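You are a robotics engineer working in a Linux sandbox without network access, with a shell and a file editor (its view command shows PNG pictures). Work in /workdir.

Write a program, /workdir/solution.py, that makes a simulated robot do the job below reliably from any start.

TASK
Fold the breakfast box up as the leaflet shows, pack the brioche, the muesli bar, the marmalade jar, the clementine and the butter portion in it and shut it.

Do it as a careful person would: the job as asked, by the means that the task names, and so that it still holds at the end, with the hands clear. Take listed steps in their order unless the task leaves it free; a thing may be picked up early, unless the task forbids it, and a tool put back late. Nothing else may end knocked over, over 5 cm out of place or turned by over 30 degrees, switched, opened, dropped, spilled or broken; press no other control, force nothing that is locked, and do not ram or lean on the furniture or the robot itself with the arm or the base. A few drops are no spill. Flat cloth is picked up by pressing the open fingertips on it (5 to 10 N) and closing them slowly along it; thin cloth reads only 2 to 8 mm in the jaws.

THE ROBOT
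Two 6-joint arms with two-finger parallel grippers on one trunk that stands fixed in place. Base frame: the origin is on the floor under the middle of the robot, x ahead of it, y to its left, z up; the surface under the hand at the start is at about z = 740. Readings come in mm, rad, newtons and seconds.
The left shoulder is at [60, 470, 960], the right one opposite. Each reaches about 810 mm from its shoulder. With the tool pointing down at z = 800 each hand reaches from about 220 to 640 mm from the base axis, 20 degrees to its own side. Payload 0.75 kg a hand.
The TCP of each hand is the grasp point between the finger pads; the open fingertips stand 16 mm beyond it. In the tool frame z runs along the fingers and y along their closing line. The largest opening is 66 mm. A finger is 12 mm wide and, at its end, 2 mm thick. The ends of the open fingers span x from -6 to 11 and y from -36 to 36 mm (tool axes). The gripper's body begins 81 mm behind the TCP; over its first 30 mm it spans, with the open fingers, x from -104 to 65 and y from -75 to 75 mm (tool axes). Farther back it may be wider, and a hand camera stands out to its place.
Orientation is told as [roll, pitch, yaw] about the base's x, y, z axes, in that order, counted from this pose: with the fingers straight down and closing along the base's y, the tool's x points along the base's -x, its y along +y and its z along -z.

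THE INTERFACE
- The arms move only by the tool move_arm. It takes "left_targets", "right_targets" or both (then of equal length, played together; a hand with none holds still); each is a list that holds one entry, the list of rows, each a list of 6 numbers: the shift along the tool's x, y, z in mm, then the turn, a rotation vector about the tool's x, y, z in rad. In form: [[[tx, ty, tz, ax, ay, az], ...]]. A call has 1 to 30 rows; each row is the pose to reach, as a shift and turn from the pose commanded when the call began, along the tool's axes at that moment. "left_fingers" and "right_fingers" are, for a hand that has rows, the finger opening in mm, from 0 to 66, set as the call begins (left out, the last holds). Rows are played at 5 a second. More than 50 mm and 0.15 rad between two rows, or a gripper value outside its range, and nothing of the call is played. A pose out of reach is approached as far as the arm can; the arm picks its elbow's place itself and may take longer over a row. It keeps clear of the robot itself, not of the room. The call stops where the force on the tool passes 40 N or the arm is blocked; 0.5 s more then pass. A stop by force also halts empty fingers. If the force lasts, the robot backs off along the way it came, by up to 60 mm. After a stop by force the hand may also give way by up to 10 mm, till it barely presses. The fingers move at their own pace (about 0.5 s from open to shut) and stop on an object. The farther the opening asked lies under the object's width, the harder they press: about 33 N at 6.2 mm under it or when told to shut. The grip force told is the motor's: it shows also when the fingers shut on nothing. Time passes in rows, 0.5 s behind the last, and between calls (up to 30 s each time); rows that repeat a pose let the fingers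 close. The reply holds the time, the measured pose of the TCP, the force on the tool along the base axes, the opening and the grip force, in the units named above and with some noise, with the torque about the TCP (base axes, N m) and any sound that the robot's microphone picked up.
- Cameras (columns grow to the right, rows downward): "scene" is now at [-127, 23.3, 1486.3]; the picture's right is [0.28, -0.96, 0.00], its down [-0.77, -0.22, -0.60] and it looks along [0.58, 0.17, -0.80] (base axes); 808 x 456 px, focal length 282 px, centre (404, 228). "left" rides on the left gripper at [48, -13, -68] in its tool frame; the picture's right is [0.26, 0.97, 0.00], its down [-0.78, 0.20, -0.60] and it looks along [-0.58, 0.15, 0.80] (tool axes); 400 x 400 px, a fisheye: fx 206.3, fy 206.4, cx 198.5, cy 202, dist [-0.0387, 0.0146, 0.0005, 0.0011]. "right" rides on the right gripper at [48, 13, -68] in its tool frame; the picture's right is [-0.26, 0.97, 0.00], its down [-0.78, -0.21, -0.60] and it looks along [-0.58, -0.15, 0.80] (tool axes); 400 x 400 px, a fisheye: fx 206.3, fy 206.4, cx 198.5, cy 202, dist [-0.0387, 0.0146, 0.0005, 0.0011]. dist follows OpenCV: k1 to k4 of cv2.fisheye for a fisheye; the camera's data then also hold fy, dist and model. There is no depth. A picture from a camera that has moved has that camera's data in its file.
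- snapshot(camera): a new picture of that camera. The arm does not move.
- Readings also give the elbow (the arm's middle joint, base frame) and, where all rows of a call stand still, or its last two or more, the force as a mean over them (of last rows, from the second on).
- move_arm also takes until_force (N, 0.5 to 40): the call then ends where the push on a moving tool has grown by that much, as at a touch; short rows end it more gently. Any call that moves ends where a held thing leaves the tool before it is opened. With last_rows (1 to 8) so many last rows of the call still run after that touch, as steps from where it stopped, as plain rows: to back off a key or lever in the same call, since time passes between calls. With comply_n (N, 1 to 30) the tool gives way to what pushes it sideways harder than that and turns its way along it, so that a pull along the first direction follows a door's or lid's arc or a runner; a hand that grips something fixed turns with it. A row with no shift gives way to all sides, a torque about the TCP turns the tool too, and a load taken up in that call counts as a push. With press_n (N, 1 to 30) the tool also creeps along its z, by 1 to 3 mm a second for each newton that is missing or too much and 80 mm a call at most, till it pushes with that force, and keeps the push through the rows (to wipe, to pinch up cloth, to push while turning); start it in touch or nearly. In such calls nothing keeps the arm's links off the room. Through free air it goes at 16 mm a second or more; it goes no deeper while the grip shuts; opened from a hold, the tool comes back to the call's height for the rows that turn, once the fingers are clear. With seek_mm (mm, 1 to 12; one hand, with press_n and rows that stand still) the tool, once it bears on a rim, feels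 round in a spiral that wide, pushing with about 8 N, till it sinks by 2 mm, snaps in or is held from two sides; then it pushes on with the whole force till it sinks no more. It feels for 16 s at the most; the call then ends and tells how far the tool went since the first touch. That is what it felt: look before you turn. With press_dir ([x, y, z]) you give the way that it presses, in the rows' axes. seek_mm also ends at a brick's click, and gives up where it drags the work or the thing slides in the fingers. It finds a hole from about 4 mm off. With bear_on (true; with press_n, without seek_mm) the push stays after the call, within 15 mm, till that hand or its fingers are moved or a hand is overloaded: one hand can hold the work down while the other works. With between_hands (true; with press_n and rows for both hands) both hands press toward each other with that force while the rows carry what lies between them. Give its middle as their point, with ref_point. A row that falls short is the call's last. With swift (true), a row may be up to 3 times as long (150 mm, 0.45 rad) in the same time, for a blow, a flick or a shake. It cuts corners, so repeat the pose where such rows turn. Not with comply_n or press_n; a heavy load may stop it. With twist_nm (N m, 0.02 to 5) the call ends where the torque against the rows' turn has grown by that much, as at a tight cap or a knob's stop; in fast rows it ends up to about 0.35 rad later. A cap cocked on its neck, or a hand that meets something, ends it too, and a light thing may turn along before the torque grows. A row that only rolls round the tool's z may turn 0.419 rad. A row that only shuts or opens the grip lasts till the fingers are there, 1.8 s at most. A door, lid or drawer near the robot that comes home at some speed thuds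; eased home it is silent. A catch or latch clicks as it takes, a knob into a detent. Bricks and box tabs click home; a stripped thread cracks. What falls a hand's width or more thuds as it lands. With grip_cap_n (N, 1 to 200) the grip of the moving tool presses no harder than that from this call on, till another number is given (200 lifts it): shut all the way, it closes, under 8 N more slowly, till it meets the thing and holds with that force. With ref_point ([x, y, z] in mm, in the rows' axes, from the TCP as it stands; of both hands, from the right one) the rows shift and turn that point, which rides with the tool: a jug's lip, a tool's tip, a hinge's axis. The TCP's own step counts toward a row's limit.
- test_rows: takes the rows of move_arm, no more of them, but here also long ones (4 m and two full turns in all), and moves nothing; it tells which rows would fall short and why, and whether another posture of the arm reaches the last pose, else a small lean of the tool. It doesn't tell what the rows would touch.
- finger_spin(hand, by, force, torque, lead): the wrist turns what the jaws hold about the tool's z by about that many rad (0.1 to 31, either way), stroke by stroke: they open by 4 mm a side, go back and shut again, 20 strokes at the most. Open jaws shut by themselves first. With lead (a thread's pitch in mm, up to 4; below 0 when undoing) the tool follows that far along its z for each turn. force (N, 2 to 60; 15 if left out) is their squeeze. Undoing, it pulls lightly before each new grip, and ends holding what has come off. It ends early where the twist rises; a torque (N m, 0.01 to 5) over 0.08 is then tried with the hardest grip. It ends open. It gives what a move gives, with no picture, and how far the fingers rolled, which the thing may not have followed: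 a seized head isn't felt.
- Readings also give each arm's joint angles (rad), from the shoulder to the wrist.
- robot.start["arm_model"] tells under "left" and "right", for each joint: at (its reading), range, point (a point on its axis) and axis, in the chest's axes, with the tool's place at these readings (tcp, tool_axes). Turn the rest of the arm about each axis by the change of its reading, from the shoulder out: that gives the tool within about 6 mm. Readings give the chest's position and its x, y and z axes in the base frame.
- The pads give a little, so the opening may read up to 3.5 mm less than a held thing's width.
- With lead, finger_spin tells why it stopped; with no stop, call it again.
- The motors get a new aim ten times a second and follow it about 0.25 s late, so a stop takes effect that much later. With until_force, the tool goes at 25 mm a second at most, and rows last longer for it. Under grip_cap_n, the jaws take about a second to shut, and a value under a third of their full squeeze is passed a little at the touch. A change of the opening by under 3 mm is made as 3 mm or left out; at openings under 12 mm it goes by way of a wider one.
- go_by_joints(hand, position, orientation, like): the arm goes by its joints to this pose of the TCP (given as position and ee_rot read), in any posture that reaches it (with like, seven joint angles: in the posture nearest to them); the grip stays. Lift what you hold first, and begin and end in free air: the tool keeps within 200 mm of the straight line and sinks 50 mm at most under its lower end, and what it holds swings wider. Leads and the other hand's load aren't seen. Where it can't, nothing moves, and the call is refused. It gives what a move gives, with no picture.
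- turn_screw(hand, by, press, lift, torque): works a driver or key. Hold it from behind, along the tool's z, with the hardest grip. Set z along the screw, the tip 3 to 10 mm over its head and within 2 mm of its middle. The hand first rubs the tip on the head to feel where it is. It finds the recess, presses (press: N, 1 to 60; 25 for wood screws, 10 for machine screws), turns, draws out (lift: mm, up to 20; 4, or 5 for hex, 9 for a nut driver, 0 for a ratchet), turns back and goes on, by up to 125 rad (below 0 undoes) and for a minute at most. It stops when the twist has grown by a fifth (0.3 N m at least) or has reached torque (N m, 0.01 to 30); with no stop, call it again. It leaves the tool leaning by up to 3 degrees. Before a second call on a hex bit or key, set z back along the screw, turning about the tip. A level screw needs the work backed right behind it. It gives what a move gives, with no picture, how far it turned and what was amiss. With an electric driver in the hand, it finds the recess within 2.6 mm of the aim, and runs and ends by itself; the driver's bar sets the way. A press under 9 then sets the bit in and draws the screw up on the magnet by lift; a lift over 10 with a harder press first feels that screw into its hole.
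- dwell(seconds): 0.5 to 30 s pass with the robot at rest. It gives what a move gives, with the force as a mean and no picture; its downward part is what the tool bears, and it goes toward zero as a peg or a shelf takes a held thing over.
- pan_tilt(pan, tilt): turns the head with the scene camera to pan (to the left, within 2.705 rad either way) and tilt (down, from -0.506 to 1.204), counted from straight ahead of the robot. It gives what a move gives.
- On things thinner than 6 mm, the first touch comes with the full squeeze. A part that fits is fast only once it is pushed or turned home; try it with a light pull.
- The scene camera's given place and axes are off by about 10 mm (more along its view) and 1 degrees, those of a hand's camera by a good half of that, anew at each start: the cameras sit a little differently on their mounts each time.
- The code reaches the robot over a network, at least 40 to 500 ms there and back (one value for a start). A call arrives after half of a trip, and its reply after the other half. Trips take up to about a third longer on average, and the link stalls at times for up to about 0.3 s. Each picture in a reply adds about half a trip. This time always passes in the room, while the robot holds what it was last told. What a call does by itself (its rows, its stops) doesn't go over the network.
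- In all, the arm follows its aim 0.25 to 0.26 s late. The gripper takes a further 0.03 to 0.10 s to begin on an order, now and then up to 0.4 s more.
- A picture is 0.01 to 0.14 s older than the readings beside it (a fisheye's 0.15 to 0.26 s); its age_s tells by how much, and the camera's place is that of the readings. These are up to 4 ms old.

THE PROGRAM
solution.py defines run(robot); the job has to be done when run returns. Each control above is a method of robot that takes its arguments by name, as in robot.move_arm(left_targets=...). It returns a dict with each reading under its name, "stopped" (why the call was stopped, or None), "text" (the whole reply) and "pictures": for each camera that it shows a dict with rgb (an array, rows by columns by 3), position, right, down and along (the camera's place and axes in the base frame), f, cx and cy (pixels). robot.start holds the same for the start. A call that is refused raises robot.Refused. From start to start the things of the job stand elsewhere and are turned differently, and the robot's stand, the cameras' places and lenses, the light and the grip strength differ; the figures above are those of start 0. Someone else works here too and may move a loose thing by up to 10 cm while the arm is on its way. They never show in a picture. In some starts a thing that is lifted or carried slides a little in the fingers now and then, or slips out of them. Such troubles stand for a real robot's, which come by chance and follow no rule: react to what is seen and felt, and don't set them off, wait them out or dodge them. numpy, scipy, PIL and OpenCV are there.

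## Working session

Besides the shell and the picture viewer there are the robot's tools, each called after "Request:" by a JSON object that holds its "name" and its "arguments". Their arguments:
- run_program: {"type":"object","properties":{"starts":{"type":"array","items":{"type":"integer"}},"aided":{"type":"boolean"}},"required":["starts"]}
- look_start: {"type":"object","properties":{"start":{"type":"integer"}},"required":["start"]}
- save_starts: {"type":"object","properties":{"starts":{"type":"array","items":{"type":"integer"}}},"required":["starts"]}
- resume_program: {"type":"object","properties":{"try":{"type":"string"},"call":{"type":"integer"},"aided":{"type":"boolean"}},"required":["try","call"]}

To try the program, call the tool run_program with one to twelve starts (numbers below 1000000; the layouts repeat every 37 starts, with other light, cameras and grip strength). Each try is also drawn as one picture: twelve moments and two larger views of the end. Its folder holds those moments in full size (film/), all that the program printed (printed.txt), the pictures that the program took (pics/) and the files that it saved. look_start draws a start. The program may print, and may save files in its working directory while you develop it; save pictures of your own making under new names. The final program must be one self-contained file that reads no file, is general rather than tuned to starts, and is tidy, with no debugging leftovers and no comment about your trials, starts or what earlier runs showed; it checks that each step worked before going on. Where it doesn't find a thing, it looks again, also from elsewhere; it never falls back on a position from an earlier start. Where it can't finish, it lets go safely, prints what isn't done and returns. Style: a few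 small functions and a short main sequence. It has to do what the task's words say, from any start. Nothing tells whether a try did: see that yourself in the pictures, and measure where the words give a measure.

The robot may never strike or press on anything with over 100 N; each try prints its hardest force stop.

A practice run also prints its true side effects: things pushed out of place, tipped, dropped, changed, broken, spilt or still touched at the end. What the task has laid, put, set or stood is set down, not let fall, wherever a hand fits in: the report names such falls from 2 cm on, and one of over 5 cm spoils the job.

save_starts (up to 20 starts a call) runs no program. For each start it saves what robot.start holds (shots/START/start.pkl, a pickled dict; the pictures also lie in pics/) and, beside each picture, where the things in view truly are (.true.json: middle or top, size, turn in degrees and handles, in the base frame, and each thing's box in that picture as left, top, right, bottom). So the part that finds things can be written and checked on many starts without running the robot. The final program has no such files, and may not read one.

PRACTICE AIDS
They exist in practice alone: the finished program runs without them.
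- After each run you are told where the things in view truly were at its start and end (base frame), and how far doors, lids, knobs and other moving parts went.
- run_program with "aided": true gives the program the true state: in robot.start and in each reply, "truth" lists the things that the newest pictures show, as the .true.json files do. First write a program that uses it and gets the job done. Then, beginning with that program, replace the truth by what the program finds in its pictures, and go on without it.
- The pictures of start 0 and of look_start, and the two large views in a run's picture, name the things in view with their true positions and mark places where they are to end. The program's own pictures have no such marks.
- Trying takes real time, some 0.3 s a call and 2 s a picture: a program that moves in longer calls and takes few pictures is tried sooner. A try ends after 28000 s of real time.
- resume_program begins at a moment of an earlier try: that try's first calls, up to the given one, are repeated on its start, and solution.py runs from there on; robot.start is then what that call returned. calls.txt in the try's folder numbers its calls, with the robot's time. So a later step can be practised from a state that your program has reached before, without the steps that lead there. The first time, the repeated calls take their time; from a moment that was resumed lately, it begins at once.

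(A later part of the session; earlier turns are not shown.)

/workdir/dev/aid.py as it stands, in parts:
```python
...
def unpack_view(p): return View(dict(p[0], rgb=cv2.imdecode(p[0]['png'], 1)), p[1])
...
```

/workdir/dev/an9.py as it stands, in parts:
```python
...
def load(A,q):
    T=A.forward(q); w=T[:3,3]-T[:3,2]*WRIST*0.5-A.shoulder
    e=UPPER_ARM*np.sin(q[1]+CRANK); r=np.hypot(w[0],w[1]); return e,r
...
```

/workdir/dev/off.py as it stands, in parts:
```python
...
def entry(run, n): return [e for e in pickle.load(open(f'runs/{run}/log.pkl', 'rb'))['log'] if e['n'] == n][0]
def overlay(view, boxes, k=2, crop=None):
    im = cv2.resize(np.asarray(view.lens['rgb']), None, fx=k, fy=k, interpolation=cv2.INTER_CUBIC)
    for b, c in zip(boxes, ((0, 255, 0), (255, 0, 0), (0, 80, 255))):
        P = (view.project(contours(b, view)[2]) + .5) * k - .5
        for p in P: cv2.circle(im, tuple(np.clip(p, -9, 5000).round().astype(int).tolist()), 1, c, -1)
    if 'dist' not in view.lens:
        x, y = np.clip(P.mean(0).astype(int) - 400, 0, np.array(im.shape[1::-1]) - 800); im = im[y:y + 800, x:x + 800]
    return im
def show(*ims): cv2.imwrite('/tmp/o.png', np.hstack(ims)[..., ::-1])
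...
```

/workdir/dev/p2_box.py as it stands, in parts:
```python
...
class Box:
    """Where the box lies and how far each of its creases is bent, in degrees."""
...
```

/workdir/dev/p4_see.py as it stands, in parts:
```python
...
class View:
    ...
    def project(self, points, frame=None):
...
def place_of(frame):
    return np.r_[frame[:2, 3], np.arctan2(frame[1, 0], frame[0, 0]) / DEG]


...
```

Request:
{"name": "run_program", "arguments": {"starts": [2,3,9,10,12,13,14,15,16,17], "aided": true}}

```text
start 2: the program ran to its end; ended at 1459 s after 602 calls; force stops 0; side effects: none; picture: runs/111_start2/film.png
truly, at the start (base frame, mm): breakfast box middle [338.0, -170.0, 741.0], turned -179.0 degrees; brioche middle [429.0, 167.0, 757.0], turned 120.0 degrees; breakfast box inside top [338.0, -171.0, 743.0], turned -179.0 degrees; muesli bar middle [643.0, 125.0, 749.0], turned 101.0 degrees; marmalade jar middle [527.0, 84.0, 760.0], turned -26.0 degrees; clementine middle [575.0, -78.0, 759.0], turned 104.0 degrees; butter portion middle [275.0, 125.0, 748.0], turned -152.0 degrees; breakfast box front wall middle [335.0, -44.0, 741.0], turned to -0.0 degrees (shut 90.0, open 0.0); breakfast box right side middle [208.0, -173.0, 741.0], turned to 0.0 degrees (shut 90.0, open 0.0); breakfast box wall top middle [335.0, -11.0, 741.0], turned to -0.0 degrees (shut 90.0, open 0.0); breakfast box inner wall middle [334.0, 20.0, 741.0], turned to -0.0 degrees (shut 90.0, open 0.0); breakfast box right front ear middle [205.0, -50.0, 741.0], turned to -0.0 degrees (shut 90.0, open 0.0); breakfast box left side middle [469.0, -166.0, 741.0], turned to 0.0 degrees (shut 90.0, open 0.0); breakfast box back wall middle [341.0,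 -295.0, 741.0], turned to -0.0 degrees (shut 90.0, open 0.0); breakfast box left front ear middle [466.0, -44.0, 741.0], turned to -0.0 degrees (shut 90.0, open 0.0); breakfast box right back ear middle [211.0, -295.0, 741.0], turned to 0.0 degrees (shut 90.0, open 0.0)
truly, at the end (base frame, mm): breakfast box middle [390.0, -144.0, 741.0], turned -173.0 degrees; brioche middle [378.0, -203.0, 760.0], turned -173.0 degrees; breakfast box inside top [390.0, -145.0, 743.0], turned -173.0 degrees; muesli bar middle [386.0, -141.0, 752.0], turned 6.0 degrees; marmalade jar middle [427.0, -90.0, 763.0], turned -80.0 degrees; clementine middle [344.0, -96.0, 762.0], turned -163.0 degrees; butter portion middle [461.0, -175.0, 751.0], turned 96.0 degrees; breakfast box back wall middle [401.0, -240.0, 771.0], turned to 88.9 degrees (shut 90.0, open 0.0); name card middle [462.0, 575.0, 766.0], turned -94.0 degrees; name card middle [414.0, 578.0, 766.0], turned -94.0 degrees; breakfast box left back ear middle [472.0, -228.0, 771.0], turned to 89.5 degrees (shut 90.0, open 0.0); breakfast box right back ear middle [329.0, -245.0, 771.0], turned to 89.5 degrees (shut 90.0, open 0.0); card holder middle [438.0, 577.0, 748.0], turned -94.0 degrees; breakfast box lid middle [390.0, -150.0, 798.0], turned to 91.9 degrees (shut 90.0, open 0.0); hopper lid middle [578.0, 583.0, 756.0], turned -94.0 degrees; breakfast box left lid wing middle [487.0, -135.0, 775.0], turned to 88.2 degrees (shut 90.0, open 0.0)
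truly, parts that move: breakfast box front wall turns from 90 (shut) to 0 (open) degrees: -0 at the start, -3.4 to 91 on the way, 89.5 at the end; breakfast box right side turns from 90 (shut) to 0 (open) degrees: 0 at the start, -0.1 to 145.7 on the way, 89.7 at the end; breakfast box wall top turns from 90 (shut) to 0 (open) degrees: -0 at the start, -2.8 to 94.1 on the way, 84.9 at the end; breakfast box inner wall turns from 90 (shut) to 0 (open) degrees: -0 at the start, -2.6 to 121.6 on the way, 94.4 at the end; breakfast box right front ear turns from 90 (shut) to 0 (open) degrees: -0 at the start, -22 to 150 on the way, 89.6 at the end; breakfast box left side turns from 90 (shut) to 0 (open) degrees: 0 at the start, -0.1 to 145.4 on the way, 89.7 at the end; breakfast box back wall turns from 90 (shut) to 0 (open) degrees: -0 at the start, -0.8 to 89.7 on the way, 88.9 at the end; breakfast box left front ear turns from 90 (shut) to 0 (open) degrees: -0 at the start, -21 to 144.7 on the way, 89.6 at the end

start 3: the program ran to its end; ended at 1705 s after 684 calls; force stops 0; side effects: none; picture: runs/111_start3/film.png
truly, at the start (base frame, mm): breakfast box middle [427.0, -372.0, 741.0], turned 145.0 degrees; brioche middle [413.0, 128.0, 757.0], turned 63.0 degrees; breakfast box inside top [426.0, -373.0, 743.0], turned 145.0 degrees; muesli bar middle [468.0, -38.0, 749.0], turned 115.0 degrees; marmalade jar middle [576.0, 115.0, 760.0], turned 137.0 degrees; clementine middle [365.0, -37.0, 759.0], turned -173.0 degrees; butter portion middle [580.0, -35.0, 748.0], turned -107.0 degrees; breakfast box right front ear middle [391.0, -197.0, 741.0], turned to -0.0 degrees (shut 90.0, open 0.0); breakfast box right side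 middle [320.0, -297.0, 741.0], turned to 0.0 degrees (shut 90.0, open 0.0); breakfast box front wall middle [500.0, -269.0, 741.0], turned to -0.0 degrees (shut 90.0, open 0.0); breakfast box wall top middle [518.0, -243.0, 741.0], turned to -0.0 degrees (shut 90.0, open 0.0); breakfast box inner wall middle [537.0, -217.0, 741.0], turned to -0.0 degrees (shut 90.0, open 0.0); breakfast box right back ear middle [250.0, -397.0, 741.0], turned to 0.0 degrees (shut 90.0, open 0.0); breakfast box back wall middle [355.0, -475.0, 741.0], turned to -0.0 degrees (shut 90.0, open 0.0); breakfast box left front ear middle [604.0, -347.0, 741.0], turned to -0.0 degrees (shut 90.0, open 0.0); breakfast box left side middle [534.0, -447.0, 741.0], turned to 0.0 degrees (shut 90.0, open 0.0)
truly, at the end (base frame, mm): breakfast box middle [397.0, -137.0, 741.0], turned -173.0 degrees; brioche middle [386.0, -198.0, 760.0], turned -171.0 degrees; breakfast box inside top [397.0, -139.0, 743.0], turned -173.0 degrees; muesli bar middle [387.0, -136.0, 752.0], turned 7.0 degrees; marmalade jar middle [433.0, -85.0, 763.0], turned 20.0 degrees; clementine middle [353.0, -91.0, 762.0], turned 43.0 degrees; butter portion middle [467.0, -167.0, 751.0], turned 97.0 degrees; name card middle [433.0, 541.0, 766.0], turned -91.0 degrees; name card middle [385.0, 542.0, 766.0], turned -91.0 degrees; card holder middle [409.0, 541.0, 748.0], turned -91.0 degrees; breakfast box back wall middle [409.0, -234.0, 771.0], turned to 87.8 degrees (shut 90.0, open 0.0); breakfast box right back ear middle [337.0, -239.0, 771.0], turned to 89.5 degrees (shut 90.0, open 0.0); breakfast box left back ear middle [480.0, -221.0, 771.0], turned to 89.5 degrees (shut 90.0, open 0.0); hopper lid middle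 [550.0, 556.0, 756.0], turned -91.0 degrees; breakfast box lid middle [398.0, -144.0, 799.0], turned to 92.4 degrees (shut 90.0, open 0.0); cereal chute middle [457.0, 710.0, 782.0], turned -91.0 degrees
truly, parts that move: breakfast box right front ear turns from 90 (shut) to 0 (open) degrees: -0 at the start, -24.1 to 150.1 on the way, 89.6 at the end; breakfast box right side turns from 90 (shut) to 0 (open) degrees: 0 at the start, 0 to 146.1 on the way, 89.7 at the end; breakfast box front wall turns from 90 (shut) to 0 (open) degrees: -0 at the start, -1.9 to 91.3 on the way, 89.5 at the end; breakfast box wall top turns from 90 (shut) to 0 (open) degrees: -0 at the start, -0.5 to 93.9 on the way, 84.3 at the end; breakfast box inner wall turns from 90 (shut) to 0 (open) degrees: -0 at the start, -0.3 to 121.2 on the way, 94.9 at the end; breakfast box right back ear turns from 90 (shut) to 0 (open) degrees: 0 at the start, -23.1 to 150 on the way, 89.5 at the end; breakfast box back wall turns from 90 (shut) to 0 (open) degrees: -0 at the start, -1.8 to 90.4 on the way, 87.8 at the end; breakfast box left front ear turns from 90 (shut) to 0 (open) degrees: -0 at the start, -18.5 to 149.8 on the way, 89.6 at the end

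start 9: the program ran to its end; ended at 746 s after 346 calls; force stops 1, the hardest at 40 N; side effects: none; picture: runs/111_start9/film.png
truly, at the start (base frame, mm): breakfast box middle [331.0, -234.0, 741.0], turned 150.0 degrees; brioche middle [566.0, -22.0, 757.0], turned -65.0 degrees; breakfast box inside top [330.0, -235.0, 743.0], turned 150.0 degrees; muesli bar middle [305.0, 159.0, 749.0], turned -2.0 degrees; marmalade jar middle [427.0, 38.0, 760.0], turned -179.0 degrees; clementine middle [290.0, 43.0, 759.0], turned 46.0 degrees; butter portion middle [413.0, 117.0, 748.0], turned 142.0 degrees; breakfast box right front ear middle [278.0, -63.0, 741.0], turned to -0.0 degrees (shut 90.0, open 0.0); breakfast box inner wall middle [424.0, -68.0, 741.0], turned to -0.0 degrees (shut 90.0, open 0.0); breakfast box wall top middle [409.0, -96.0, 741.0], turned to -0.0 degrees (shut 90.0, open 0.0); breakfast box front wall middle [393.0, -124.0, 741.0], turned to -0.0 degrees (shut 90.0, open 0.0); breakfast box left side middle [444.0, -298.0, 741.0], turned to 0.0 degrees (shut 90.0, open 0.0); breakfast box back wall middle [269.0, -343.0, 741.0], turned to -0.0 degrees (shut 90.0, open 0.0); breakfast box right side middle [217.0, -169.0, 741.0], turned to 0.0 degrees (shut 90.0, open 0.0); breakfast box left front ear middle [505.0, -191.0, 741.0], turned to -0.0 degrees (shut 90.0, open 0.0); breakfast box left back ear middle [384.0, -405.0, 741.0], turned to 0.0 degrees (shut 90.0, open 0.0)
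truly, at the end (base frame, mm): breakfast box middle [338.0, -199.0, 742.0], turned 161.0 degrees; breakfast box inside top [337.0, -201.0, 743.0], turned 161.0 degrees; muesli bar middle [305.0, 159.0, 749.0], turned -2.0 degrees; marmalade jar middle [432.0, 41.0, 760.0], turned -173.0 degrees; clementine middle [298.0, 259.0, 759.0], turned 46.0 degrees; butter portion middle [413.0, 117.0, 748.0], turned 142.0 degrees; breakfast box inner wall middle [400.0, -20.0, 742.0], turned to 0.9 degrees (shut 90.0, open 0.0); breakfast box wall top middle [390.0, -50.0, 742.0], turned to 0.8 degrees (shut 90.0, open 0.0); breakfast box front wall middle [379.0, -81.0, 742.0], turned to -0.0 degrees (shut 90.0, open 0.0); breakfast box right front ear middle [298.0, -83.0, 774.0], turned to 83.0 degrees (shut 90.0, open 0.0); breakfast box left front ear middle [480.0, -119.0, 770.0], turned to -5.9 degrees (shut 90.0, open 0.0); breakfast box right back ear middle [195.0, -279.0, 770.0], turned to -8.1 degrees (shut 90.0, open 0.0); breakfast box right side middle [239.0, -165.0, 770.0], turned to 83.4 degrees (shut 90.0, open 0.0); breakfast box back wall middle [297.0, -318.0, 742.0], turned to -0.0 degrees (shut 90.0, open 0.0); breakfast box left side middle [437.0, -234.0, 771.0], turned to 84.0 degrees (shut 90.0, open 0.0); breakfast box lid middle [257.0, -432.0, 741.0], turned to 0.0 degrees (shut 90.0, open 0.0)
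truly, parts that move: breakfast box right front ear turns from 90 (shut) to 0 (open) degrees: -0 at the start, -22.4 to 144.1 on the way, 83 at the end; breakfast box inner wall turns from 90 (shut) to 0 (open) degrees: -0 at the start, -0 to 1.2 on the way, 0.9 at the end; breakfast box wall top turns from 90 (shut) to 0 (open) degrees: -0 at the start, -0 to 1.3 on the way, 0.8 at the end; breakfast box front wall turns from 90 (shut) to 0 (open) degrees: -0 at the start, -0.2 to 0.5 on the way, -0 at the end; breakfast box left side turns from 90 (shut) to 0 (open) degrees: 0 at the start, -0.1 to 144.3 on the way, 84 at the end; breakfast box back wall turns from 90 (shut) to 0 (open) degrees: -0 at the start, -1.2 to 0.9 on the way, -0 at the end; breakfast box right side turns from 90 (shut) to 0 (open) degrees: 0 at the start, 0 to 145.3 on the way, 83.4 at the end; breakfast box left front ear turns from 90 (shut) to 0 (open) degrees: -0 at the start, -18.3 to -0 on the way, -5.9 at the end

start 10: the program ran to its end; ended at 1724 s after 691 calls; force stops 0; side effects: none; picture: runs/111_start10/film.png
truly, at the start (base frame, mm): breakfast box middle [264.0, -195.0, 741.0], turned 165.0 degrees; brioche middle [520.0, 138.0, 757.0], turned -144.0 degrees; breakfast box inside top [263.0, -197.0, 743.0], turned 165.0 degrees; muesli bar middle [335.0, 146.0, 749.0], turned 98.0 degrees; marmalade jar middle [547.0, -38.0, 760.0], turned 106.0 degrees; clementine middle [412.0, 190.0, 759.0], turned 159.0 degrees; butter portion middle [246.0, 107.0, 748.0], turned 156.0 degrees; breakfast box front wall middle [297.0, -74.0, 741.0], turned to -0.0 degrees (shut 90.0, open 0.0); breakfast box wall top middle [305.0, -43.0, 741.0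], turned to -0.0 degrees (shut 90.0, open 0.0); breakfast box left front ear middle [422.0, -111.0, 741.0], turned to -0.0 degrees (shut 90.0, open 0.0); breakfast box left side middle [390.0, -230.0, 741.0], turned to 0.0 degrees (shut 90.0, open 0.0); breakfast box inner wall middle [314.0, -12.0, 741.0], turned to -0.0 degrees (shut 90.0, open 0.0); breakfast box right front ear middle [170.0, -42.0, 741.0], turned to -0.0 degrees (shut 90.0, open 0.0); breakfast box right side middle [138.0, -161.0, 741.0], turned to 0.0 degrees (shut 90.0, open 0.0); breakfast box back wall middle [230.0, -316.0, 741.0], turned to -0.0 degrees (shut 90.0, open 0.0); breakfast box left back ear middle [357.0, -348.0, 741.0], turned to 0.0 degrees (shut 90.0, open 0.0)
truly, at the end (base frame, mm): breakfast box middle [363.0, -177.0, 741.0], turned -173.0 degrees; brioche middle [351.0, -237.0, 760.0], turned 6.0 degrees; breakfast box inside top [364.0, -179.0, 743.0], turned -173.0 degrees; muesli bar middle [353.0, -176.0, 752.0], turned -176.0 degrees; marmalade jar middle [400.0, -123.0, 763.0], turned 124.0 degrees; clementine middle [319.0, -133.0, 762.0], turned 111.0 degrees; butter portion middle [432.0, -205.0, 751.0], turned -87.0 degrees; leaflet middle [629.0, -341.0, 873.0], turned -84.0 degrees; breakfast box back wall middle [375.0, -273.0, 771.0], turned to 90.1 degrees (shut 90.0, open 0.0); breakfast box left back ear middle [446.0, -260.0, 771.0], turned to 90.5 degrees (shut 90.0, open 0.0); name card middle [325.0, 567.0, 766.0], turned -92.0 degrees; breakfast box right back ear middle [303.0, -278.0, 771.0], turned to 90.5 degrees (shut 90.0, open 0.0); hopper lid middle [442.0, 581.0, 756.0], turned -92.0 degrees; breakfast box lid middle [364.0, -182.0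, 796.0], turned to 91.9 degrees (shut 90.0, open 0.0); name card middle [278.0, 568.0, 766.0], turned -92.0 degrees; card holder middle [301.0, 568.0, 748.0], turned -92.0 degrees
truly, parts that move: breakfast box front wall turns from 90 (shut) to 0 (open) degrees: -0 at the start, -1.2 to 90.9 on the way, 89.6 at the end; breakfast box wall top turns from 90 (shut) to 0 (open) degrees: -0 at the start, -0.1 to 92.6 on the way, 82.4 at the end; breakfast box left front ear turns from 90 (shut) to 0 (open) degrees: -0 at the start, -22.8 to 150.6 on the way, 89.6 at the end; breakfast box left side turns from 90 (shut) to 0 (open) degrees: 0 at the start, -0.1 to 146.1 on the way, 89.5 at the end; breakfast box inner wall turns from 90 (shut) to 0 (open) degrees: -0 at the start, -0 to 122.5 on the way, 96.8 at the end; breakfast box right front ear turns from 90 (shut) to 0 (open) degrees: -0 at the start, -19.8 to 149.4 on the way, 89.6 at the end; breakfast box right side turns from 90 (shut) to 0 (open) degrees: 0 at the start, 0 to 144.3 on the way, 89.5 at the end; breakfast box back wall turns from 90 (shut) to 0 (open) degrees: -0 at the start, -0.6 to 90.4 on the way, 90.1 at the end

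start 12: the program ran to its end; ended at 1745 s after 651 calls; force stops 1, the hardest at 40 N; side effects: none; picture: runs/111_start12/film.png
truly, at the start (base frame, mm): breakfast box middle [323.0, -70.0, 741.0], turned -174.0 degrees; brioche middle [386.0, 334.0, 757.0], turned -118.0 degrees; breakfast box inside top [323.0, -72.0, 743.0], turned -174.0 degrees; muesli bar middle [596.0, 299.0, 749.0], turned 87.0 degrees; marmalade jar middle [608.0, 126.0, 760.0], turned 90.0 degrees; clementine middle [518.0, 130.0, 759.0], turned 10.0 degrees; butter portion middle [489.0, 202.0, 748.0], turned 21.0 degrees; breakfast box back wall middle [337.0, -195.0, 741.0], turned to -0.0 degrees (shut 90.0, open 0.0); breakfast box left side middle [453.0, -56.0, 741.0], turned to 0.0 degrees (shut 90.0, open 0.0); breakfast box front wall middle [309.0, 55.0, 741.0], turned to -0.0 degrees (shut 90.0, open 0.0); breakfast box right side middle [193.0, -85.0, 741.0], turned to 0.0 degrees (shut 90.0, open 0.0); breakfast box left back ear middle [466.0, -178.0, 741.0], turned to 0.0 degrees (shut 90.0, open 0.0); breakfast box wall top middle [305.0, 87.0, 741.0], turned to -0.0 degrees (shut 90.0, open 0.0); breakfast box left front ear middle [439.0, 66.0, 741.0], turned to -0.0 degrees (shut 90.0, open 0.0); breakfast box right back ear middle [206.0, -207.0, 741.0], turned to 0.0 degrees (shut 90.0, open 0.0); breakfast box right front ear middle [180.0, 37.0, 741.0], turned to -0.0 degrees (shut 90.0, open 0.0)
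truly, at the end (base frame, mm): breakfast box middle [395.0, -107.0, 741.0], turned -167.0 degrees; brioche middle [389.0, -170.0, 760.0], turned -169.0 degrees; breakfast box inside top [396.0, -108.0, 743.0], turned -167.0 degrees; muesli bar middle [392.0, -106.0, 752.0], turned -167.0 degrees; marmalade jar middle [426.0, -50.0, 763.0], turned 73.0 degrees; clementine middle [343.0, -64.0, 762.0], turned -156.0 degrees; butter portion middle [467.0, -135.0, 751.0], turned -78.0 degrees; breakfast box back wall middle [417.0, -202.0, 771.0], turned to 87.8 degrees (shut 90.0, open 0.0); breakfast box right back ear middle [345.0, -214.0, 771.0], turned to 89.5 degrees (shut 90.0, open 0.0); breakfast box left back ear middle [486.0, -182.0, 771.0], turned to 89.5 degrees (shut 90.0, open 0.0); breakfast box lid middle [397.0, -114.0, 800.0], turned to 91.9 degrees (shut 90.0, open 0.0); name card middle [346.0, 697.0, 766.0], turned -89.0 degrees; breakfast box right lid wing middle [301.0, -131.0, 777.0], turned to 88.3 degrees (shut 90.0, open 0.0); breakfast box right side middle [296.0, -129.0, 771.0], turned to 89.7 degrees (shut 90.0, open 0.0); name card middle [298.0, 696.0, 766.0], turned -89.0 degrees
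truly, parts that move: breakfast box back wall turns from 90 (shut) to 0 (open) degrees: -0 at the start, -2.3 to 90.4 on the way, 87.8 at the end; breakfast box left side turns from 90 (shut) to 0 (open) degrees: 0 at the start, -0.1 to 144.9 on the way, 89.5 at the end; breakfast box front wall turns from 90 (shut) to 0 (open) degrees: -0 at the start, -2.5 to 90.9 on the way, 89.6 at the end; breakfast box right side turns from 90 (shut) to 0 (open) degrees: 0 at the start, -0.3 to 145.7 on the way, 89.7 at the end; breakfast box left back ear turns from 90 (shut) to 0 (open) degrees: 0 at the start, -21.8 to 147.3 on the way, 89.5 at the end; breakfast box wall top turns from 90 (shut) to 0 (open) degrees: -0 at the start, -0.4 to 94.2 on the way, 82.1 at the end; breakfast box left front ear turns from 90 (shut) to 0 (open) degrees: -0 at the start, -19.9 to 145.6 on the way, 89.6 at the end; breakfast box right back ear turns from 90 (shut) to 0 (open) degrees: 0 at the start, -23.6 to 149.7 on the way, 89.5 at the end

start 13: the program ran to its end; ended at 1496 s after 602 calls; force stops 0; side effects: none; picture: runs/111_start13/film.png
truly, at the start (base frame, mm): breakfast box middle [427.0, -178.0, 741.0], turned -180.0 degrees; brioche middle [333.0, 143.0, 757.0], turned 28.0 degrees; breakfast box inside top [427.0, -180.0, 743.0], turned -180.0 degrees; muesli bar middle [447.0, 148.0, 749.0], turned -79.0 degrees; marmalade jar middle [568.0, 164.0, 760.0], turned 104.0 degrees; clementine middle [578.0, 85.0, 759.0], turned 144.0 degrees; butter portion middle [249.0, 5.0, 748.0], turned -146.0 degrees; breakfast box back wall middle [428.0, -304.0, 741.0], turned to -0.0 degrees (shut 90.0, open 0.0); breakfast box right side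 middle [296.0, -179.0, 741.0], turned to 0.0 degrees (shut 90.0, open 0.0); breakfast box right back ear middle [297.0, -302.0, 741.0], turned to 0.0 degrees (shut 90.0, open 0.0); breakfast box front wall middle [426.0, -53.0, 741.0], turned to -0.0 degrees (shut 90.0, open 0.0); breakfast box left side middle [557.0, -177.0, 741.0], turned to 0.0 degrees (shut 90.0, open 0.0); breakfast box inner wall middle [425.0, 12.0, 741.0], turned to -0.0 degrees (shut 90.0, open 0.0); breakfast box right front ear middle [295.0, -57.0, 741.0], turned to -0.0 degrees (shut 90.0, open 0.0); breakfast box left back ear middle [558.0, -300.0, 741.0], turned to 0.0 degrees (shut 90.0, open 0.0); breakfast box wall top middle [425.0, -20.0, 741.0], turned to -0.0 degrees (shut 90.0, open 0.0)
truly, at the end (base frame, mm): breakfast box middle [393.0, -135.0, 741.0], turned -172.0 degrees; brioche middle [333.0, 143.0, 757.0], turned 28.0 degrees; breakfast box inside top [393.0, -137.0, 743.0], turned -172.0 degrees; muesli bar middle [271.0, 285.0, 749.0], turned 91.0 degrees; marmalade jar middle [568.0, 164.0, 760.0], turned 104.0 degrees; clementine middle [578.0, 85.0, 759.0], turned 144.0 degrees; butter portion middle [249.0, 5.0, 748.0], turned -146.0 degrees; breakfast box lid flap middle [432.0, -435.0, 879.0], turned to 78.2 degrees (shut 90.0, open 0.0); breakfast box right lid wing middle [325.0, -367.0, 835.0], turned to 88.3 degrees (shut 90.0, open 0.0); breakfast box lid middle [423.0, -361.0, 813.0], turned to -1.5 degrees (shut 90.0, open 0.0); breakfast box left lid wing middle [518.0, -341.0, 835.0], turned to 89.2 degrees (shut 90.0, open 0.0); name card middle [436.0, 583.0, 766.0], turned -93.0 degrees; name card middle [388.0, 586.0, 766.0], turned -93.0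 degrees; breakfast box back wall middle [409.0, -256.0, 756.0], turned to 29.3 degrees (shut 90.0, open 0.0); breakfast box right back ear middle [334.0, -239.0, 771.0], turned to 85.8 degrees (shut 90.0, open 0.0); breakfast box left back ear middle [477.0, -220.0, 771.0], turned to 86.5 degrees (shut 90.0, open 0.0)
truly, parts that move: breakfast box back wall turns from 90 (shut) to 0 (open) degrees: -0 at the start, -1.4 to 87.4 on the way, 29.3 at the end; breakfast box right side turns from 90 (shut) to 0 (open) degrees: 0 at the start, -0.2 to 146.3 on the way, 89.7 at the end; breakfast box right back ear turns from 90 (shut) to 0 (open) degrees: 0 at the start, -23.7 to 149.4 on the way, 85.8 at the end; breakfast box front wall turns from 90 (shut) to 0 (open) degrees: -0 at the start, -1.1 to 91.5 on the way, 89.5 at the end; breakfast box left side turns from 90 (shut) to 0 (open) degrees: 0 at the start, -0.1 to 145.7 on the way, 89.7 at the end; breakfast box inner wall turns from 90 (shut) to 0 (open) degrees: -0 at the start, -0 to 121.9 on the way, 94.7 at the end; breakfast box right front ear turns from 90 (shut) to 0 (open) degrees: -0 at the start, -25 to 148.8 on the way, 89.6 at the end; breakfast box left back ear turns from 90 (shut) to 0 (open) degrees: 0 at the start, -23.6 to 150.6 on the way, 86.5 at the end

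start 14: the program ran to its end; ended at 1016 s after 443 calls; force stops 1, the hardest at 49 N; side effects: none; picture: runs/111_start14/film.png
truly, at the start (base frame, mm): breakfast box middle [383.0, -285.0, 741.0], turned -162.0 degrees; brioche middle [333.0, 151.0, 757.0], turned 38.0 degrees; breakfast box inside top [383.0, -287.0, 743.0], turned -162.0 degrees; muesli bar middle [450.0, 67.0, 749.0], turned 108.0 degrees; marmalade jar middle [569.0, 118.0, 760.0], turned 103.0 degrees; clementine middle [539.0, -74.0, 759.0], turned -147.0 degrees; butter portion middle [334.0, 17.0, 748.0], turned 111.0 degrees; breakfast box left side middle [507.0, -246.0, 741.0], turned to 0.0 degrees (shut 90.0, open 0.0); breakfast box left back ear middle [544.0, -363.0, 741.0], turned to 0.0 degrees (shut 90.0, open 0.0); breakfast box back wall middle [421.0, -405.0, 741.0], turned to -0.0 degrees (shut 90.0, open 0.0); breakfast box left front ear middle [470.0, -129.0, 741.0], turned to -0.0 degrees (shut 90.0, open 0.0); breakfast box front wall middle [345.0, -165.0, 741.0], turned to -0.0 degrees (shut 90.0, open 0.0); breakfast box wall top middle [335.0, -134.0, 741.0], turned to -0.0 degrees (shut 90.0, open 0.0); breakfast box right side middle [258.0, -325.0, 741.0], turned to 0.0 degrees (shut 90.0, open 0.0); leaflet middle [737.0, -263.0, 873.0], turned -99.0 degrees; breakfast box right back ear middle [295.0, -441.0, 741.0], turned to 0.0 degrees (shut 90.0, open 0.0)
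truly, at the end (base frame, mm): breakfast box middle [445.0, -170.0, 742.0], turned 151.0 degrees; brioche middle [333.0, 151.0, 757.0], turned 38.0 degrees; breakfast box inside top [444.0, -172.0, 743.0], turned 151.0 degrees; muesli bar middle [445.0, 222.0, 749.0], turned 1.0 degrees; marmalade jar middle [302.0, 222.0, 760.0], turned -108.0 degrees; clementine middle [540.0, 198.0, 759.0], turned -27.0 degrees; butter portion middle [334.0, 17.0, 748.0], turned 111.0 degrees; breakfast box wall top middle [491.0, -89.0, 799.0], turned to 92.8 degrees (shut 90.0, open 0.0); breakfast box front wall middle [492.0, -86.0, 771.0], turned to 89.5 degrees (shut 90.0, open 0.0); breakfast box inner wall middle [489.0, -92.0, 771.0], turned to 86.5 degrees (shut 90.0, open 0.0); breakfast box left side middle [534.0, -220.0, 771.0], turned to 89.7 degrees (shut 90.0, open 0.0); breakfast box right side middle [356.0, -121.0, 771.0], turned to 89.7 degrees (shut 90.0, open 0.0); breakfast box left back ear middle [462.0, -289.0, 771.0], turned to 86.1 degrees (shut 90.0, open 0.0); breakfast box right back ear middle [335.0, -219.0, 771.0], turned to 85.3 degrees (shut 90.0, open 0.0); breakfast box back wall middle [384.0, -280.0, 741.0], turned to -0.0 degrees (shut 90.0, open 0.0); leaflet middle [737.0, -263.0, 873.0], turned -99.0 degrees
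truly, parts that move: breakfast box left side turns from 90 (shut) to 0 (open) degrees: 0 at the start, -0.7 to 146.7 on the way, 89.7 at the end; breakfast box left back ear turns from 90 (shut) to 0 (open) degrees: 0 at the start, -26 to 150.4 on the way, 86.1 at the end; breakfast box back wall turns from 90 (shut) to 0 (open) degrees: -0 at the start, -1.5 to 1.6 on the way, -0 at the end; breakfast box left front ear turns from 90 (shut) to 0 (open) degrees: -0 at the start, -24.6 to 148.2 on the way, 89.9 at the end; breakfast box front wall turns from 90 (shut) to 0 (open) degrees: -0 at the start, -2.4 to 91 on the way, 89.5 at the end; breakfast box wall top turns from 90 (shut) to 0 (open) degrees: -0 at the start, -0.8 to 94.1 on the way, 92.8 at the end; breakfast box right side turns from 90 (shut) to 0 (open) degrees: 0 at the start, -0.1 to 146.1 on the way, 89.7 at the end; breakfast box right back ear turns from 90 (shut) to 0 (open) degrees: 0 at the start, -24.5 to 149.5 on the way, 85.3 at the end

start 15: the program ran to its end; ended at 1570 s after 612 calls; force stops 0; side effects: none; picture: runs/111_start15/film.png
truly, at the start (base frame, mm): breakfast box middle [354.0, -222.0, 741.0], turned 152.0 degrees; brioche middle [377.0, 76.0, 757.0], turned -137.0 degrees; breakfast box inside top [353.0, -223.0, 743.0], turned 152.0 degrees; muesli bar middle [452.0, 243.0, 749.0], turned -176.0 degrees; marmalade jar middle [551.0, 125.0, 760.0], turned 99.0 degrees; clementine middle [481.0, 157.0, 759.0], turned 93.0 degrees; butter portion middle [280.0, 189.0, 748.0], turned 55.0 degrees; breakfast box right front ear middle [297.0, -52.0, 741.0], turned to -0.0 degrees (shut 90.0, open 0.0); breakfast box right side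 middle [239.0, -160.0, 741.0], turned to 0.0 degrees (shut 90.0, open 0.0); breakfast box inner wall middle [444.0, -54.0, 741.0], turned to -0.0 degrees (shut 90.0, open 0.0); breakfast box front wall middle [413.0, -111.0, 741.0], turned to -0.0 degrees (shut 90.0, open 0.0); breakfast box wall top middle [429.0, -83.0, 741.0], turned to -0.0 degrees (shut 90.0, open 0.0); breakfast box right back ear middle [181.0, -268.0, 741.0], turned to 0.0 degrees (shut 90.0, open 0.0); breakfast box back wall middle [294.0, -332.0, 741.0], turned to -0.0 degrees (shut 90.0, open 0.0); breakfast box left front ear middle [527.0, -176.0, 741.0], turned to -0.0 degrees (shut 90.0, open 0.0); breakfast box left side middle [469.0, -284.0, 741.0], turned to 0.0 degrees (shut 90.0, open 0.0)
truly, at the end (base frame, mm): breakfast box middle [395.0, -147.0, 741.0], turned -172.0 degrees; brioche middle [386.0, -205.0, 760.0], turned -173.0 degrees; breakfast box inside top [395.0, -149.0, 743.0], turned -172.0 degrees; muesli bar middle [392.0, -145.0, 752.0], turned 7.0 degrees; marmalade jar middle [433.0, -91.0, 763.0], turned -15.0 degrees; clementine middle [346.0, -96.0, 762.0], turned -49.0 degrees; butter portion middle [466.0, -174.0, 751.0], turned -73.0 degrees; breakfast box back wall middle [408.0, -244.0, 771.0], turned to 87.7 degrees (shut 90.0, open 0.0); breakfast box right back ear middle [336.0, -249.0, 771.0], turned to 89.5 degrees (shut 90.0, open 0.0); breakfast box left back ear middle [479.0, -230.0, 771.0], turned to 89.5 degrees (shut 90.0, open 0.0); name card middle [302.0, 574.0, 766.0], turned -86.0 degrees; breakfast box lid middle [396.0, -154.0, 801.0], turned to 91.4 degrees (shut 90.0, open 0.0); hopper lid middle [416.0, 600.0, 756.0], turned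 -86.0 degrees; name card middle [254.0, 571.0, 766.0], turned -86.0 degrees; card holder middle [278.0, 572.0, 748.0], turned -86.0 degrees; breakfast box right lid wing middle [299.0, -163.0, 778.0], turned to 88.9 degrees (shut 90.0, open 0.0)
truly, parts that move: breakfast box right front ear turns from 90 (shut) to 0 (open) degrees: -0 at the start, -24 to 149.7 on the way, 89.6 at the end; breakfast box right side turns from 90 (shut) to 0 (open) degrees: 0 at the start, -0.1 to 145.8 on the way, 89.8 at the end; breakfast box inner wall turns from 90 (shut) to 0 (open) degrees: -0 at the start, -0.2 to 112.3 on the way, 92.1 at the end; breakfast box front wall turns from 90 (shut) to 0 (open) degrees: -0 at the start, -2.3 to 90.7 on the way, 89.5 at the end; breakfast box wall top turns from 90 (shut) to 0 (open) degrees: -0 at the start, -0.4 to 94.8 on the way, 87.2 at the end; breakfast box right back ear turns from 90 (shut) to 0 (open) degrees: 0 at the start, -22.4 to 149.7 on the way, 89.5 at the end; breakfast box back wall turns from 90 (shut) to 0 (open) degrees: -0 at the start, -2.1 to 88.8 on the way, 87.7 at the end; breakfast box left front ear turns from 90 (shut) to 0 (open) degrees: -0 at the start, -22.6 to 147.7 on the way, 89.6 at the end

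start 16: the program ran to its end; ended at 1771 s after 695 calls; force stops 8, the hardest at 40 N; side effects: none; picture: runs/111_start16/film.png
truly, at the start (base frame, mm): breakfast box middle [409.0, -96.0, 741.0], turned 161.0 degrees; brioche middle [305.0, 179.0, 757.0], turned -148.0 degrees; breakfast box inside top [408.0, -97.0, 743.0], turned 161.0 degrees; muesli bar middle [596.0, 196.0, 749.0], turned -47.0 degrees; marmalade jar middle [399.0, 350.0, 760.0], turned -165.0 degrees; clementine middle [500.0, 303.0, 759.0], turned 75.0 degrees; butter portion middle [490.0, 191.0, 748.0], turned -84.0 degrees; breakfast box right side middle [285.0, -53.0, 741.0], turned to 0.0 degrees (shut 90.0, open 0.0); breakfast box right front ear middle [326.0, 63.0, 741.0], turned to -0.0 degrees (shut 90.0, open 0.0); breakfast box front wall middle [450.0, 23.0, 741.0], turned to -0.0 degrees (shut 90.0, open 0.0); breakfast box right back ear middle [245.0, -169.0, 741.0], turned to 0.0 degrees (shut 90.0, open 0.0); breakfast box back wall middle [368.0, -215.0, 741.0], turned to -0.0 degrees (shut 90.0, open 0.0); breakfast box wall top middle [461.0, 54.0, 741.0], turned to -0.0 degrees (shut 90.0, open 0.0); breakfast box inner wall middle [471.0, 84.0, 741.0], turned to -0.0 degrees (shut 90.0, open 0.0); breakfast box left side middle [532.0, -139.0, 741.0], turned to 0.0 degrees (shut 90.0, open 0.0); breakfast box left front ear middle [572.0, -23.0, 741.0], turned to -0.0 degrees (shut 90.0, open 0.0)
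truly, at the end (base frame, mm): breakfast box middle [395.0, -120.0, 741.0], turned -166.0 degrees; brioche middle [282.0, 276.0, 757.0], turned 30.0 degrees; breakfast box inside top [395.0, -122.0, 743.0], turned -166.0 degrees; muesli bar middle [393.0, -120.0, 752.0], turned -166.0 degrees; marmalade jar middle [427.0, -64.0, 763.0], turned 0.0 degrees; clementine middle [345.0, -80.0, 762.0], turned -151.0 degrees; butter portion middle [465.0, -142.0, 751.0], turned -76.0 degrees; breakfast box left lid wing middle [543.0, -311.0, 834.0], turned to 87.1 degrees (shut 90.0, open 0.0); breakfast box lid flap middle [468.0, -414.0, 878.0], turned to 78.5 degrees (shut 90.0, open 0.0); breakfast box lid middle [450.0, -342.0, 812.0], turned to -1.6 degrees (shut 90.0, open 0.0); leaflet middle [718.0, -91.0, 873.0], turned -80.0 degrees; breakfast box left back ear middle [488.0, -195.0, 771.0], turned to 85.8 degrees (shut 90.0, open 0.0); breakfast box back wall middle [424.0, -238.0, 756.0], turned to 29.1 degrees (shut 90.0, open 0.0); breakfast box right lid wing middle [353.0, -358.0, 834.0], turned to 88.6 degrees (shut 90.0, open 0.0); breakfast box left side middle [493.0, -95.0, 771.0], turned to 89.5 degrees (shut 90.0, open 0.0); breakfast box right back ear middle [347.0, -230.0, 771.0], turned to 86.1 degrees (shut 90.0, open 0.0)
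truly, parts that move: breakfast box right side turns from 90 (shut) to 0 (open) degrees: 0 at the start, -0.2 to 145.1 on the way, 89.4 at the end; breakfast box right front ear turns from 90 (shut) to 0 (open) degrees: -0 at the start, -21.7 to 149.2 on the way, 89.6 at the end; breakfast box front wall turns from 90 (shut) to 0 (open) degrees: -0 at the start, -2.6 to 90.5 on the way, 89.6 at the end; breakfast box right back ear turns from 90 (shut) to 0 (open) degrees: 0 at the start, -20.6 to 149.5 on the way, 86.1 at the end; breakfast box back wall turns from 90 (shut) to 0 (open) degrees: -0 at the start, -0.8 to 88.5 on the way, 29.1 at the end; breakfast box wall top turns from 90 (shut) to 0 (open) degrees: -0 at the start, -0.6 to 92.1 on the way, 81.7 at the end; breakfast box inner wall turns from 90 (shut) to 0 (open) degrees: -0 at the start, -0.5 to 120.9 on the way, 97.5 at the end; breakfast box left side turns from 90 (shut) to 0 (open) degrees: 0 at the start, -0.1 to 146 on the way, 89.5 at the end

start 17: the program ran to its end; ended at 1590 s after 596 calls; force stops 0; side effects: none; picture: runs/111_start17/film.png
truly, at the start (base frame, mm): breakfast box middle [360.0, -182.0, 741.0], turned 169.0 degrees; brioche middle [480.0, 138.0, 757.0], turned -50.0 degrees; breakfast box inside top [359.0, -183.0, 743.0], turned 169.0 degrees; muesli bar middle [288.0, 126.0, 749.0], turned 88.0 degrees; marmalade jar middle [543.0, 260.0, 760.0], turned -142.0 degrees; clementine middle [375.0, 284.0, 759.0], turned -52.0 degrees; butter portion middle [581.0, 125.0, 748.0], turned 34.0 degrees; breakfast box front wall middle [383.0, -58.0, 741.0], turned to -0.0 degrees (shut 90.0, open 0.0); breakfast box wall top middle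 [389.0, -26.0, 741.0], turned to -0.0 degrees (shut 90.0, open 0.0); breakfast box inner wall middle [395.0, 5.0, 741.0], turned to -0.0 degrees (shut 90.0, open 0.0); breakfast box right front ear middle [254.0, -37.0, 741.0], turned to -0.0 degrees (shut 90.0, open 0.0); breakfast box right side middle [231.0, -157.0, 741.0], turned to -0.0 degrees (shut 90.0, open 0.0); breakfast box left front ear middle [511.0, -86.0, 741.0], turned to -0.0 degrees (shut 90.0, open 0.0); breakfast box left side middle [488.0, -206.0, 741.0], turned to 0.0 degrees (shut 90.0, open 0.0); breakfast box back wall middle [336.0, -305.0, 741.0], turned to -0.0 degrees (shut 90.0, open 0.0); breakfast box right back ear middle [209.0, -278.0, 741.0], turned to 0.0 degrees (shut 90.0, open 0.0)
truly, at the end (base frame, mm): breakfast box middle [394.0, -146.0, 741.0], turned -174.0 degrees; brioche middle [384.0, -204.0, 760.0], turned -174.0 degrees; breakfast box inside top [394.0, -148.0, 743.0], turned -174.0 degrees; muesli bar middle [385.0, -146.0, 752.0], turned 6.0 degrees; marmalade jar middle [432.0, -94.0, 763.0], turned -166.0 degrees; clementine middle [348.0, -98.0, 762.0], turned 43.0 degrees; butter portion middle [460.0, -181.0, 751.0], turned -84.0 degrees; breakfast box back wall middle [404.0, -243.0, 771.0], turned to 88.1 degrees (shut 90.0, open 0.0); breakfast box left back ear middle [475.0, -232.0, 771.0], turned to 89.7 degrees (shut 90.0, open 0.0); breakfast box right back ear middle [331.0, -247.0, 771.0], turned to 89.5 degrees (shut 90.0, open 0.0); name card middle [446.0, 615.0, 766.0], turned -92.0 degrees; name card middle [398.0, 616.0, 766.0], turned -92.0 degrees; card holder middle [422.0, 615.0, 748.0], turned -92.0 degrees; breakfast box lid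 middle [394.0, -153.0, 796.0], turned to 93.9 degrees (shut 90.0, open 0.0); breakfast box left lid wing middle [491.0, -140.0, 773.0], turned to 88.3 degrees (shut 90.0, open 0.0); hopper lid middle [562.0, 628.0, 756.0], turned -92.0 degrees
truly, parts that move: breakfast box front wall turns from 90 (shut) to 0 (open) degrees: -0 at the start, -1.1 to 91.3 on the way, 89.5 at the end; breakfast box wall top turns from 90 (shut) to 0 (open) degrees: -0 at the start, -0.1 to 94 on the way, 84.2 at the end; breakfast box inner wall turns from 90 (shut) to 0 (open) degrees: -0 at the start, -0 to 121.8 on the way, 95.1 at the end; breakfast box right front ear turns from 90 (shut) to 0 (open) degrees: -0 at the start, -24.6 to 149.9 on the way, 89.6 at the end; breakfast box right side turns from 90 (shut) to 0 (open) degrees: -0 at the start, -0.2 to 146.3 on the way, 89.7 at the end; breakfast box left front ear turns from 90 (shut) to 0 (open) degrees: -0 at the start, -22.3 to 147 on the way, 89.6 at the end; breakfast box left side turns from 90 (shut) to 0 (open) degrees: 0 at the start, -0.3 to 145.9 on the way, 89.6 at the end; breakfast box back wall turns from 90 (shut) to 0 (open) degrees: -0 at the start, -2.1 to 88.1 on the way, 88.1 at the end
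```

```bash
cd /workdir; echo "--9"; ./sec 111_start9 fold_ears zzz 150 | tail -32; echo "--14"; tail -22 runs/111_start14/log.txt | cut -c1-170
```

```text
--9
== fold_ears 259 t=539
frame [ 380. -220.    0.] foot 0.9 [2.4, 1.7, 0.6, 0.6, 0.9, 0.5] 1s
  food 264 clem H 0.66 [ 1.9 -0.4  0. ]
clementine left 1.20 [290.  45.   0.] [300. 260.   0.] tilt 0
grip hand[ -0.   0. -13.] box[-178.  236.   19.] yaw55 tilt1 g3.7 e[-3  0 -5] F[0 2 1] o48 box[425, -218] -9 
set hand[ -1.   0. -14.] box[-206.  450.   19.] yaw55 tilt1 g4.7 e[-3  1 -2] F[0 0 3] o48 box[425, -218] -9 
  look 277 box[425, -218] -9  ERR [ 1.2 -1.  -0.3] {'near back ear': (-5, -8)}
  look 284 box[379, -222] 0  ERR [ 1.  -2.1 -0.2] {'near back ear': (-5, -8)}
frame [ 380. -222.   -0.] foot 0.9 [2.4, 1.5, 0.5, 0.5, 0.5, 1.5] 1s
  look 294 box[379, -222] 0 
over e[ 0  1 -2] F[-4 -2  1] o2 box[393, -208] -8 farBE=142 
  look 305 box[392, -207] -8 farBE=78  ERR [-0.8 -0.7 -0.5] {'far back ear': (87, 78), 'near back ear': (-5, -8)}
  !! stopped in row 21 (right hand): the arm was blocked (hand on the other arm); the commanded pose is now the measured one
over e[0 0 0] F[-1  1  0] o2 box[348, -191, 743] -13 t1 nearFE=30 
  look 312 box[352, -193] -14 nearFE=5  ERR [-1.6 -0.2  0.4] {'far back ear': (87, 78), 'near back ear': (-5, -8), 'near front ear': (1, 5)}
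  look 316 box[352, -193] -14  ERR [-1.4 -0.9  0.2] {'far back ear': (87, 78), 'near back ear': (-5, -8), 'near front ear': (1, 5)}
over e[0 0 1] F[ 4  6 -2] o2 box[338, -200] -19 nearFE=144 
  look 328 box[338, -199] -19 nearFE=83  ERR [ 3.  -2.1  0.1] {'far back ear': (87, 78), 'near back ear': (-5, -8), 'near front ear': (87, 83)}
  !! right hand out of reach, approached as far as the arm can: row 2 (row 2: joint 6 at its end (1 is at the shoulder); short by 14.0 mm and 0.035 ra
  look 336 box[338, -199] -19  ERR [ 1.6 -1.2  0.2] {'near back ear': (-5, -8), 'near front ear': (87, 83)}
  !! right hand out of reach, approached as far as the arm can: row 1 (row 1: the arm would meet the robot's body; short by 14.0 mm and 0.017 rad)
  look 343 box[338, -199] -19  ERR [ 1.6 -1.1  0.2] {'near back ear': (-5, -8), 'near front ear': (87, 83)}
  !! right hand out of reach, approached as far as the arm can: row 1 (row 1: the arm would meet the robot's body; short by 11.0 mm and 0.017 rad)
Traceback (most recent call last):
<run_path>.Trouble: the fingers find no card

--14
bear 23 e[-4 -3 -3] F[ 0  0 26] o29 box[445, -170, 741] -29 t0 
bear 27 e[-4 -3 -3] F[ 2  1 27] o29 box[445, -170, 741] -29 t0 
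bear 29 e[-4 -3 -3] F[12  9 37] o29 box[445, -170, 741] -29 t0 
bear 29 e[-4 -3 -3] F[12  9 36] o29 box[445, -170, 741] -29 t0 
seated out [-4. 61.] in [-10.  60.] o30 e [-5.  3. -3.] F [  0.2  -0.1 -24.4] box [ 0. -1.] f90 t93 i86 f90 fFEnan n90 nFEnan
== raise_back 420 t=970
frame [ 425. -120.    0.] foot 0.8 [1.7, 1.2, 0.7, 0.9, 3.0, 2.4] 1s
  look 426 box[445, -170, 742] -29 t0 
  look 433 box[445, -170, 742] -29 t0 
  look 440 box[445, -170, 742] -29 t0 
  for step in ss: mark(job, step.__name__); step(job)
                                              ~~~~^^^^^
  File "solution.py", line 1281, in raise_back
    place_box(job, [(body.left, *FRONT_HOLDS), (arm, plan_tip_back)] + tasks, FRONT_HANDLES)
    ~~~~~~~~~^^^^^^^^^^^^^^^^^^^^^^^^^^^^^^^^^^^^^^^^^^^^^^^^^^^^^^^^^^^^^^^^^^^^^^^^^^^^^^^
  File "solution.py", line 933, in place_box
    hand = handles[plans[best]](job, arm, plans[best], FLIPS[np.argmax(eases[best])])[0]
           ~~~~~~~~~~~~~~~~~~~~^^^^^^^^^^^^^^^^^^^^^^^^^^^^^^^^^^^^^^^^^^^^^^^^^^^^^^
  File "solution.py", line 912, in take_panel
    raise Trouble("the fingers find no card")
<run_path>.Trouble: the fingers find no card
```

```bash
cd /workdir; echo "--13"; ./sec 111_start13 pack zzz 130 | head -14; tail -3 runs/111_start13/log.txt; echo "--16"; ./sec 111_start16 pack zzz 150 | grep -A40 -m1 brio | head -24
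```

```text
--13
== pack 443 t=1041
frame [ 395. -140.    7.] foot 1.2 [1.1, 3.3] 0s
  look 449 box[422, -109] -1 back=29 
  look 456 box[393, -135] 8 top=85 inner=95 
frame [ 396. -141.    7.] foot 1.2 [1.1, 3.3] 0s
  food 463 butt H 0.00 [-134.  -136.2   38. ]
  food 469 butt H 0.00 [-134.  -136.2   38. ]
  food 475 butt H 0.00 [-134.  -136.2   38. ]
  food 481 butt H 0.00 [-134.  -136.2   38. ]
  food 487 butt H 0.00 [-134.  -136.2   38. ]
  food 493 butt H 0.00 [-134.  -136.2   38. ]
  food 499 butt H 0.00 [-134.  -136.2   38. ]
  food 505 butt H 0.00 [-134.  -136.2   38. ]
  food 511 butt H 0.00 [-134.  -136.2   38. ]
    raise Trouble("not packed: " + ", ".join(food.name for food in job.room.loose))
<run_path>.Trouble: not packed: muesli bar, butter portion, clementine, marmalade jar, brioche

--16
  food 499 brio S 0.68 [ 599.6 -559.9  -77. ]
frame [ 395. -120.   14.] foot 2.4 [1.2, 3.3] 1s
  look 503 box[381, -62] 6 top=83 back=28 
  look 510 box[398, -122] 14 
frame [ 395. -120.   14.] foot 2.4 [1.1, 3.2] 0s
  food 513 brio S 0.67 [ 599.6 -559.4  -76.2]
  food 516 clem H 0.63 [0.4 1.8 0. ]
clementine left 2.87 [496. 307.   0.] [342. -83. 134.] tilt 12
grip hand[  2.  -0. -13.] box[200. 391.  19.] yaw61 tilt2 g3.1 e[-2  1 -5] F[-4  3  2] o49 box[398, -122] 14 flap=79 
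  look 524 box[398, -122] 14 
set hand[  2.  -0. -15.] box[-40.  51.  24.] yaw15 tilt1 g3.3 e[ 2  1 -2] F[0 0 4] o49 box[398, -122] 14 
  food 529 brio S 0.66 [ 599.6 -559.9  -77.7]
  food 533 marm H 0.78 [ 0.  -1.3  0. ]
marmalade jar left 2.93 [395. 350.   0.] [421. -62. 164.] tilt 18
grip hand[-1.  1. -9.] box[116. 455.  20.] yaw2 tilt0 g6.6 e[-1  1 -3] F[ 2 -1  4] o39 box[395, -120] 14 lid=-2 
  look 541 box[395, -120] 14 
set hand[  0.   0. -10.] box[45. 48. 23.] yaw-13 tilt0 g6.3 e[ 2  1 -2] F[0 2 2] o39 box[395, -120] 14 
  food 546 brio S 0.64 [ 599.6 -559.4  -77. ]
  food 550 butt H 0.70 [2.1 0.7 0.7]
butter portion left 1.20 [489. 194. -83.] [300.  60.  30.] tilt 0
grip hand[-3. -1. -5.] box[168. 279.   8.] yaw83 tilt0 g5.0 e[ 1 -1 -3] F[ 4 -2  4] o41 box[395, -120] 14 
set hand[-2. -1. -7.] box[-42. 195.  10.] yaw16 tilt1 g5.4 e[ 2  1 -1] F[-2  3  3] o41 box[395, -120] 14 
  food 560 brio S 0.64 [ 599.6 -559.9  -77.7]
  food 563 butt H 0.70 [-2.3  0.8  0.8]
```

```bash
cd /workdir; cat > /tmp/a.py <<'EOF'
d = pickle.load(open('runs/111_start13/log.pkl', 'rb')); e = [e for e in d['flog'] if e['n'] == 463][0]; v = unpack_view(e['view']); a = overlay(v, [Box(*e['box'])])
print(place_of(d['room'][1]), v.project(np.array([249, 5, 750.])))
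d = pickle.load(open('runs/111_start16/log.pkl', 'rb')); e = [e for e in d['flog'] if e['n'] == 513][0]; v = unpack_view(e['view']); b = cv2.resize(np.asarray(v.lens['rgb']), None, fx=2, fy=2)
for p in ((882, -284, 756), (282, 276, 756)): cv2.circle(b, tuple((v.project(np.array(p, float)) * 2).astype(int).tolist()), 25, (255, 0, 0), 1)
e = entry('111_start14', 433); c = overlay(unpack_view(e['views'][0]), [Box(*e['got'])])
show(cv2.resize(a, (600, 600)), b[100:700, 400:1200], cv2.resize(c, (600, 600)))
EOF
python dev/off.py /tmp/a.py; sed -n 424,432p runs/111_start14/calls.txt | cut -c1-250
```

```text
[ 120.7 -825.1   -4.7] [210.9 128. ]
424 988.0 s dwell
425 988.1 s snapshot
426 988.2 s snapshot
427 990.4 s move_arm
428 991.8 s move_arm
429 993.8 s move_arm
430 998.5 s move_arm
431 999.6 s dwell
432 999.8 s snapshot
```

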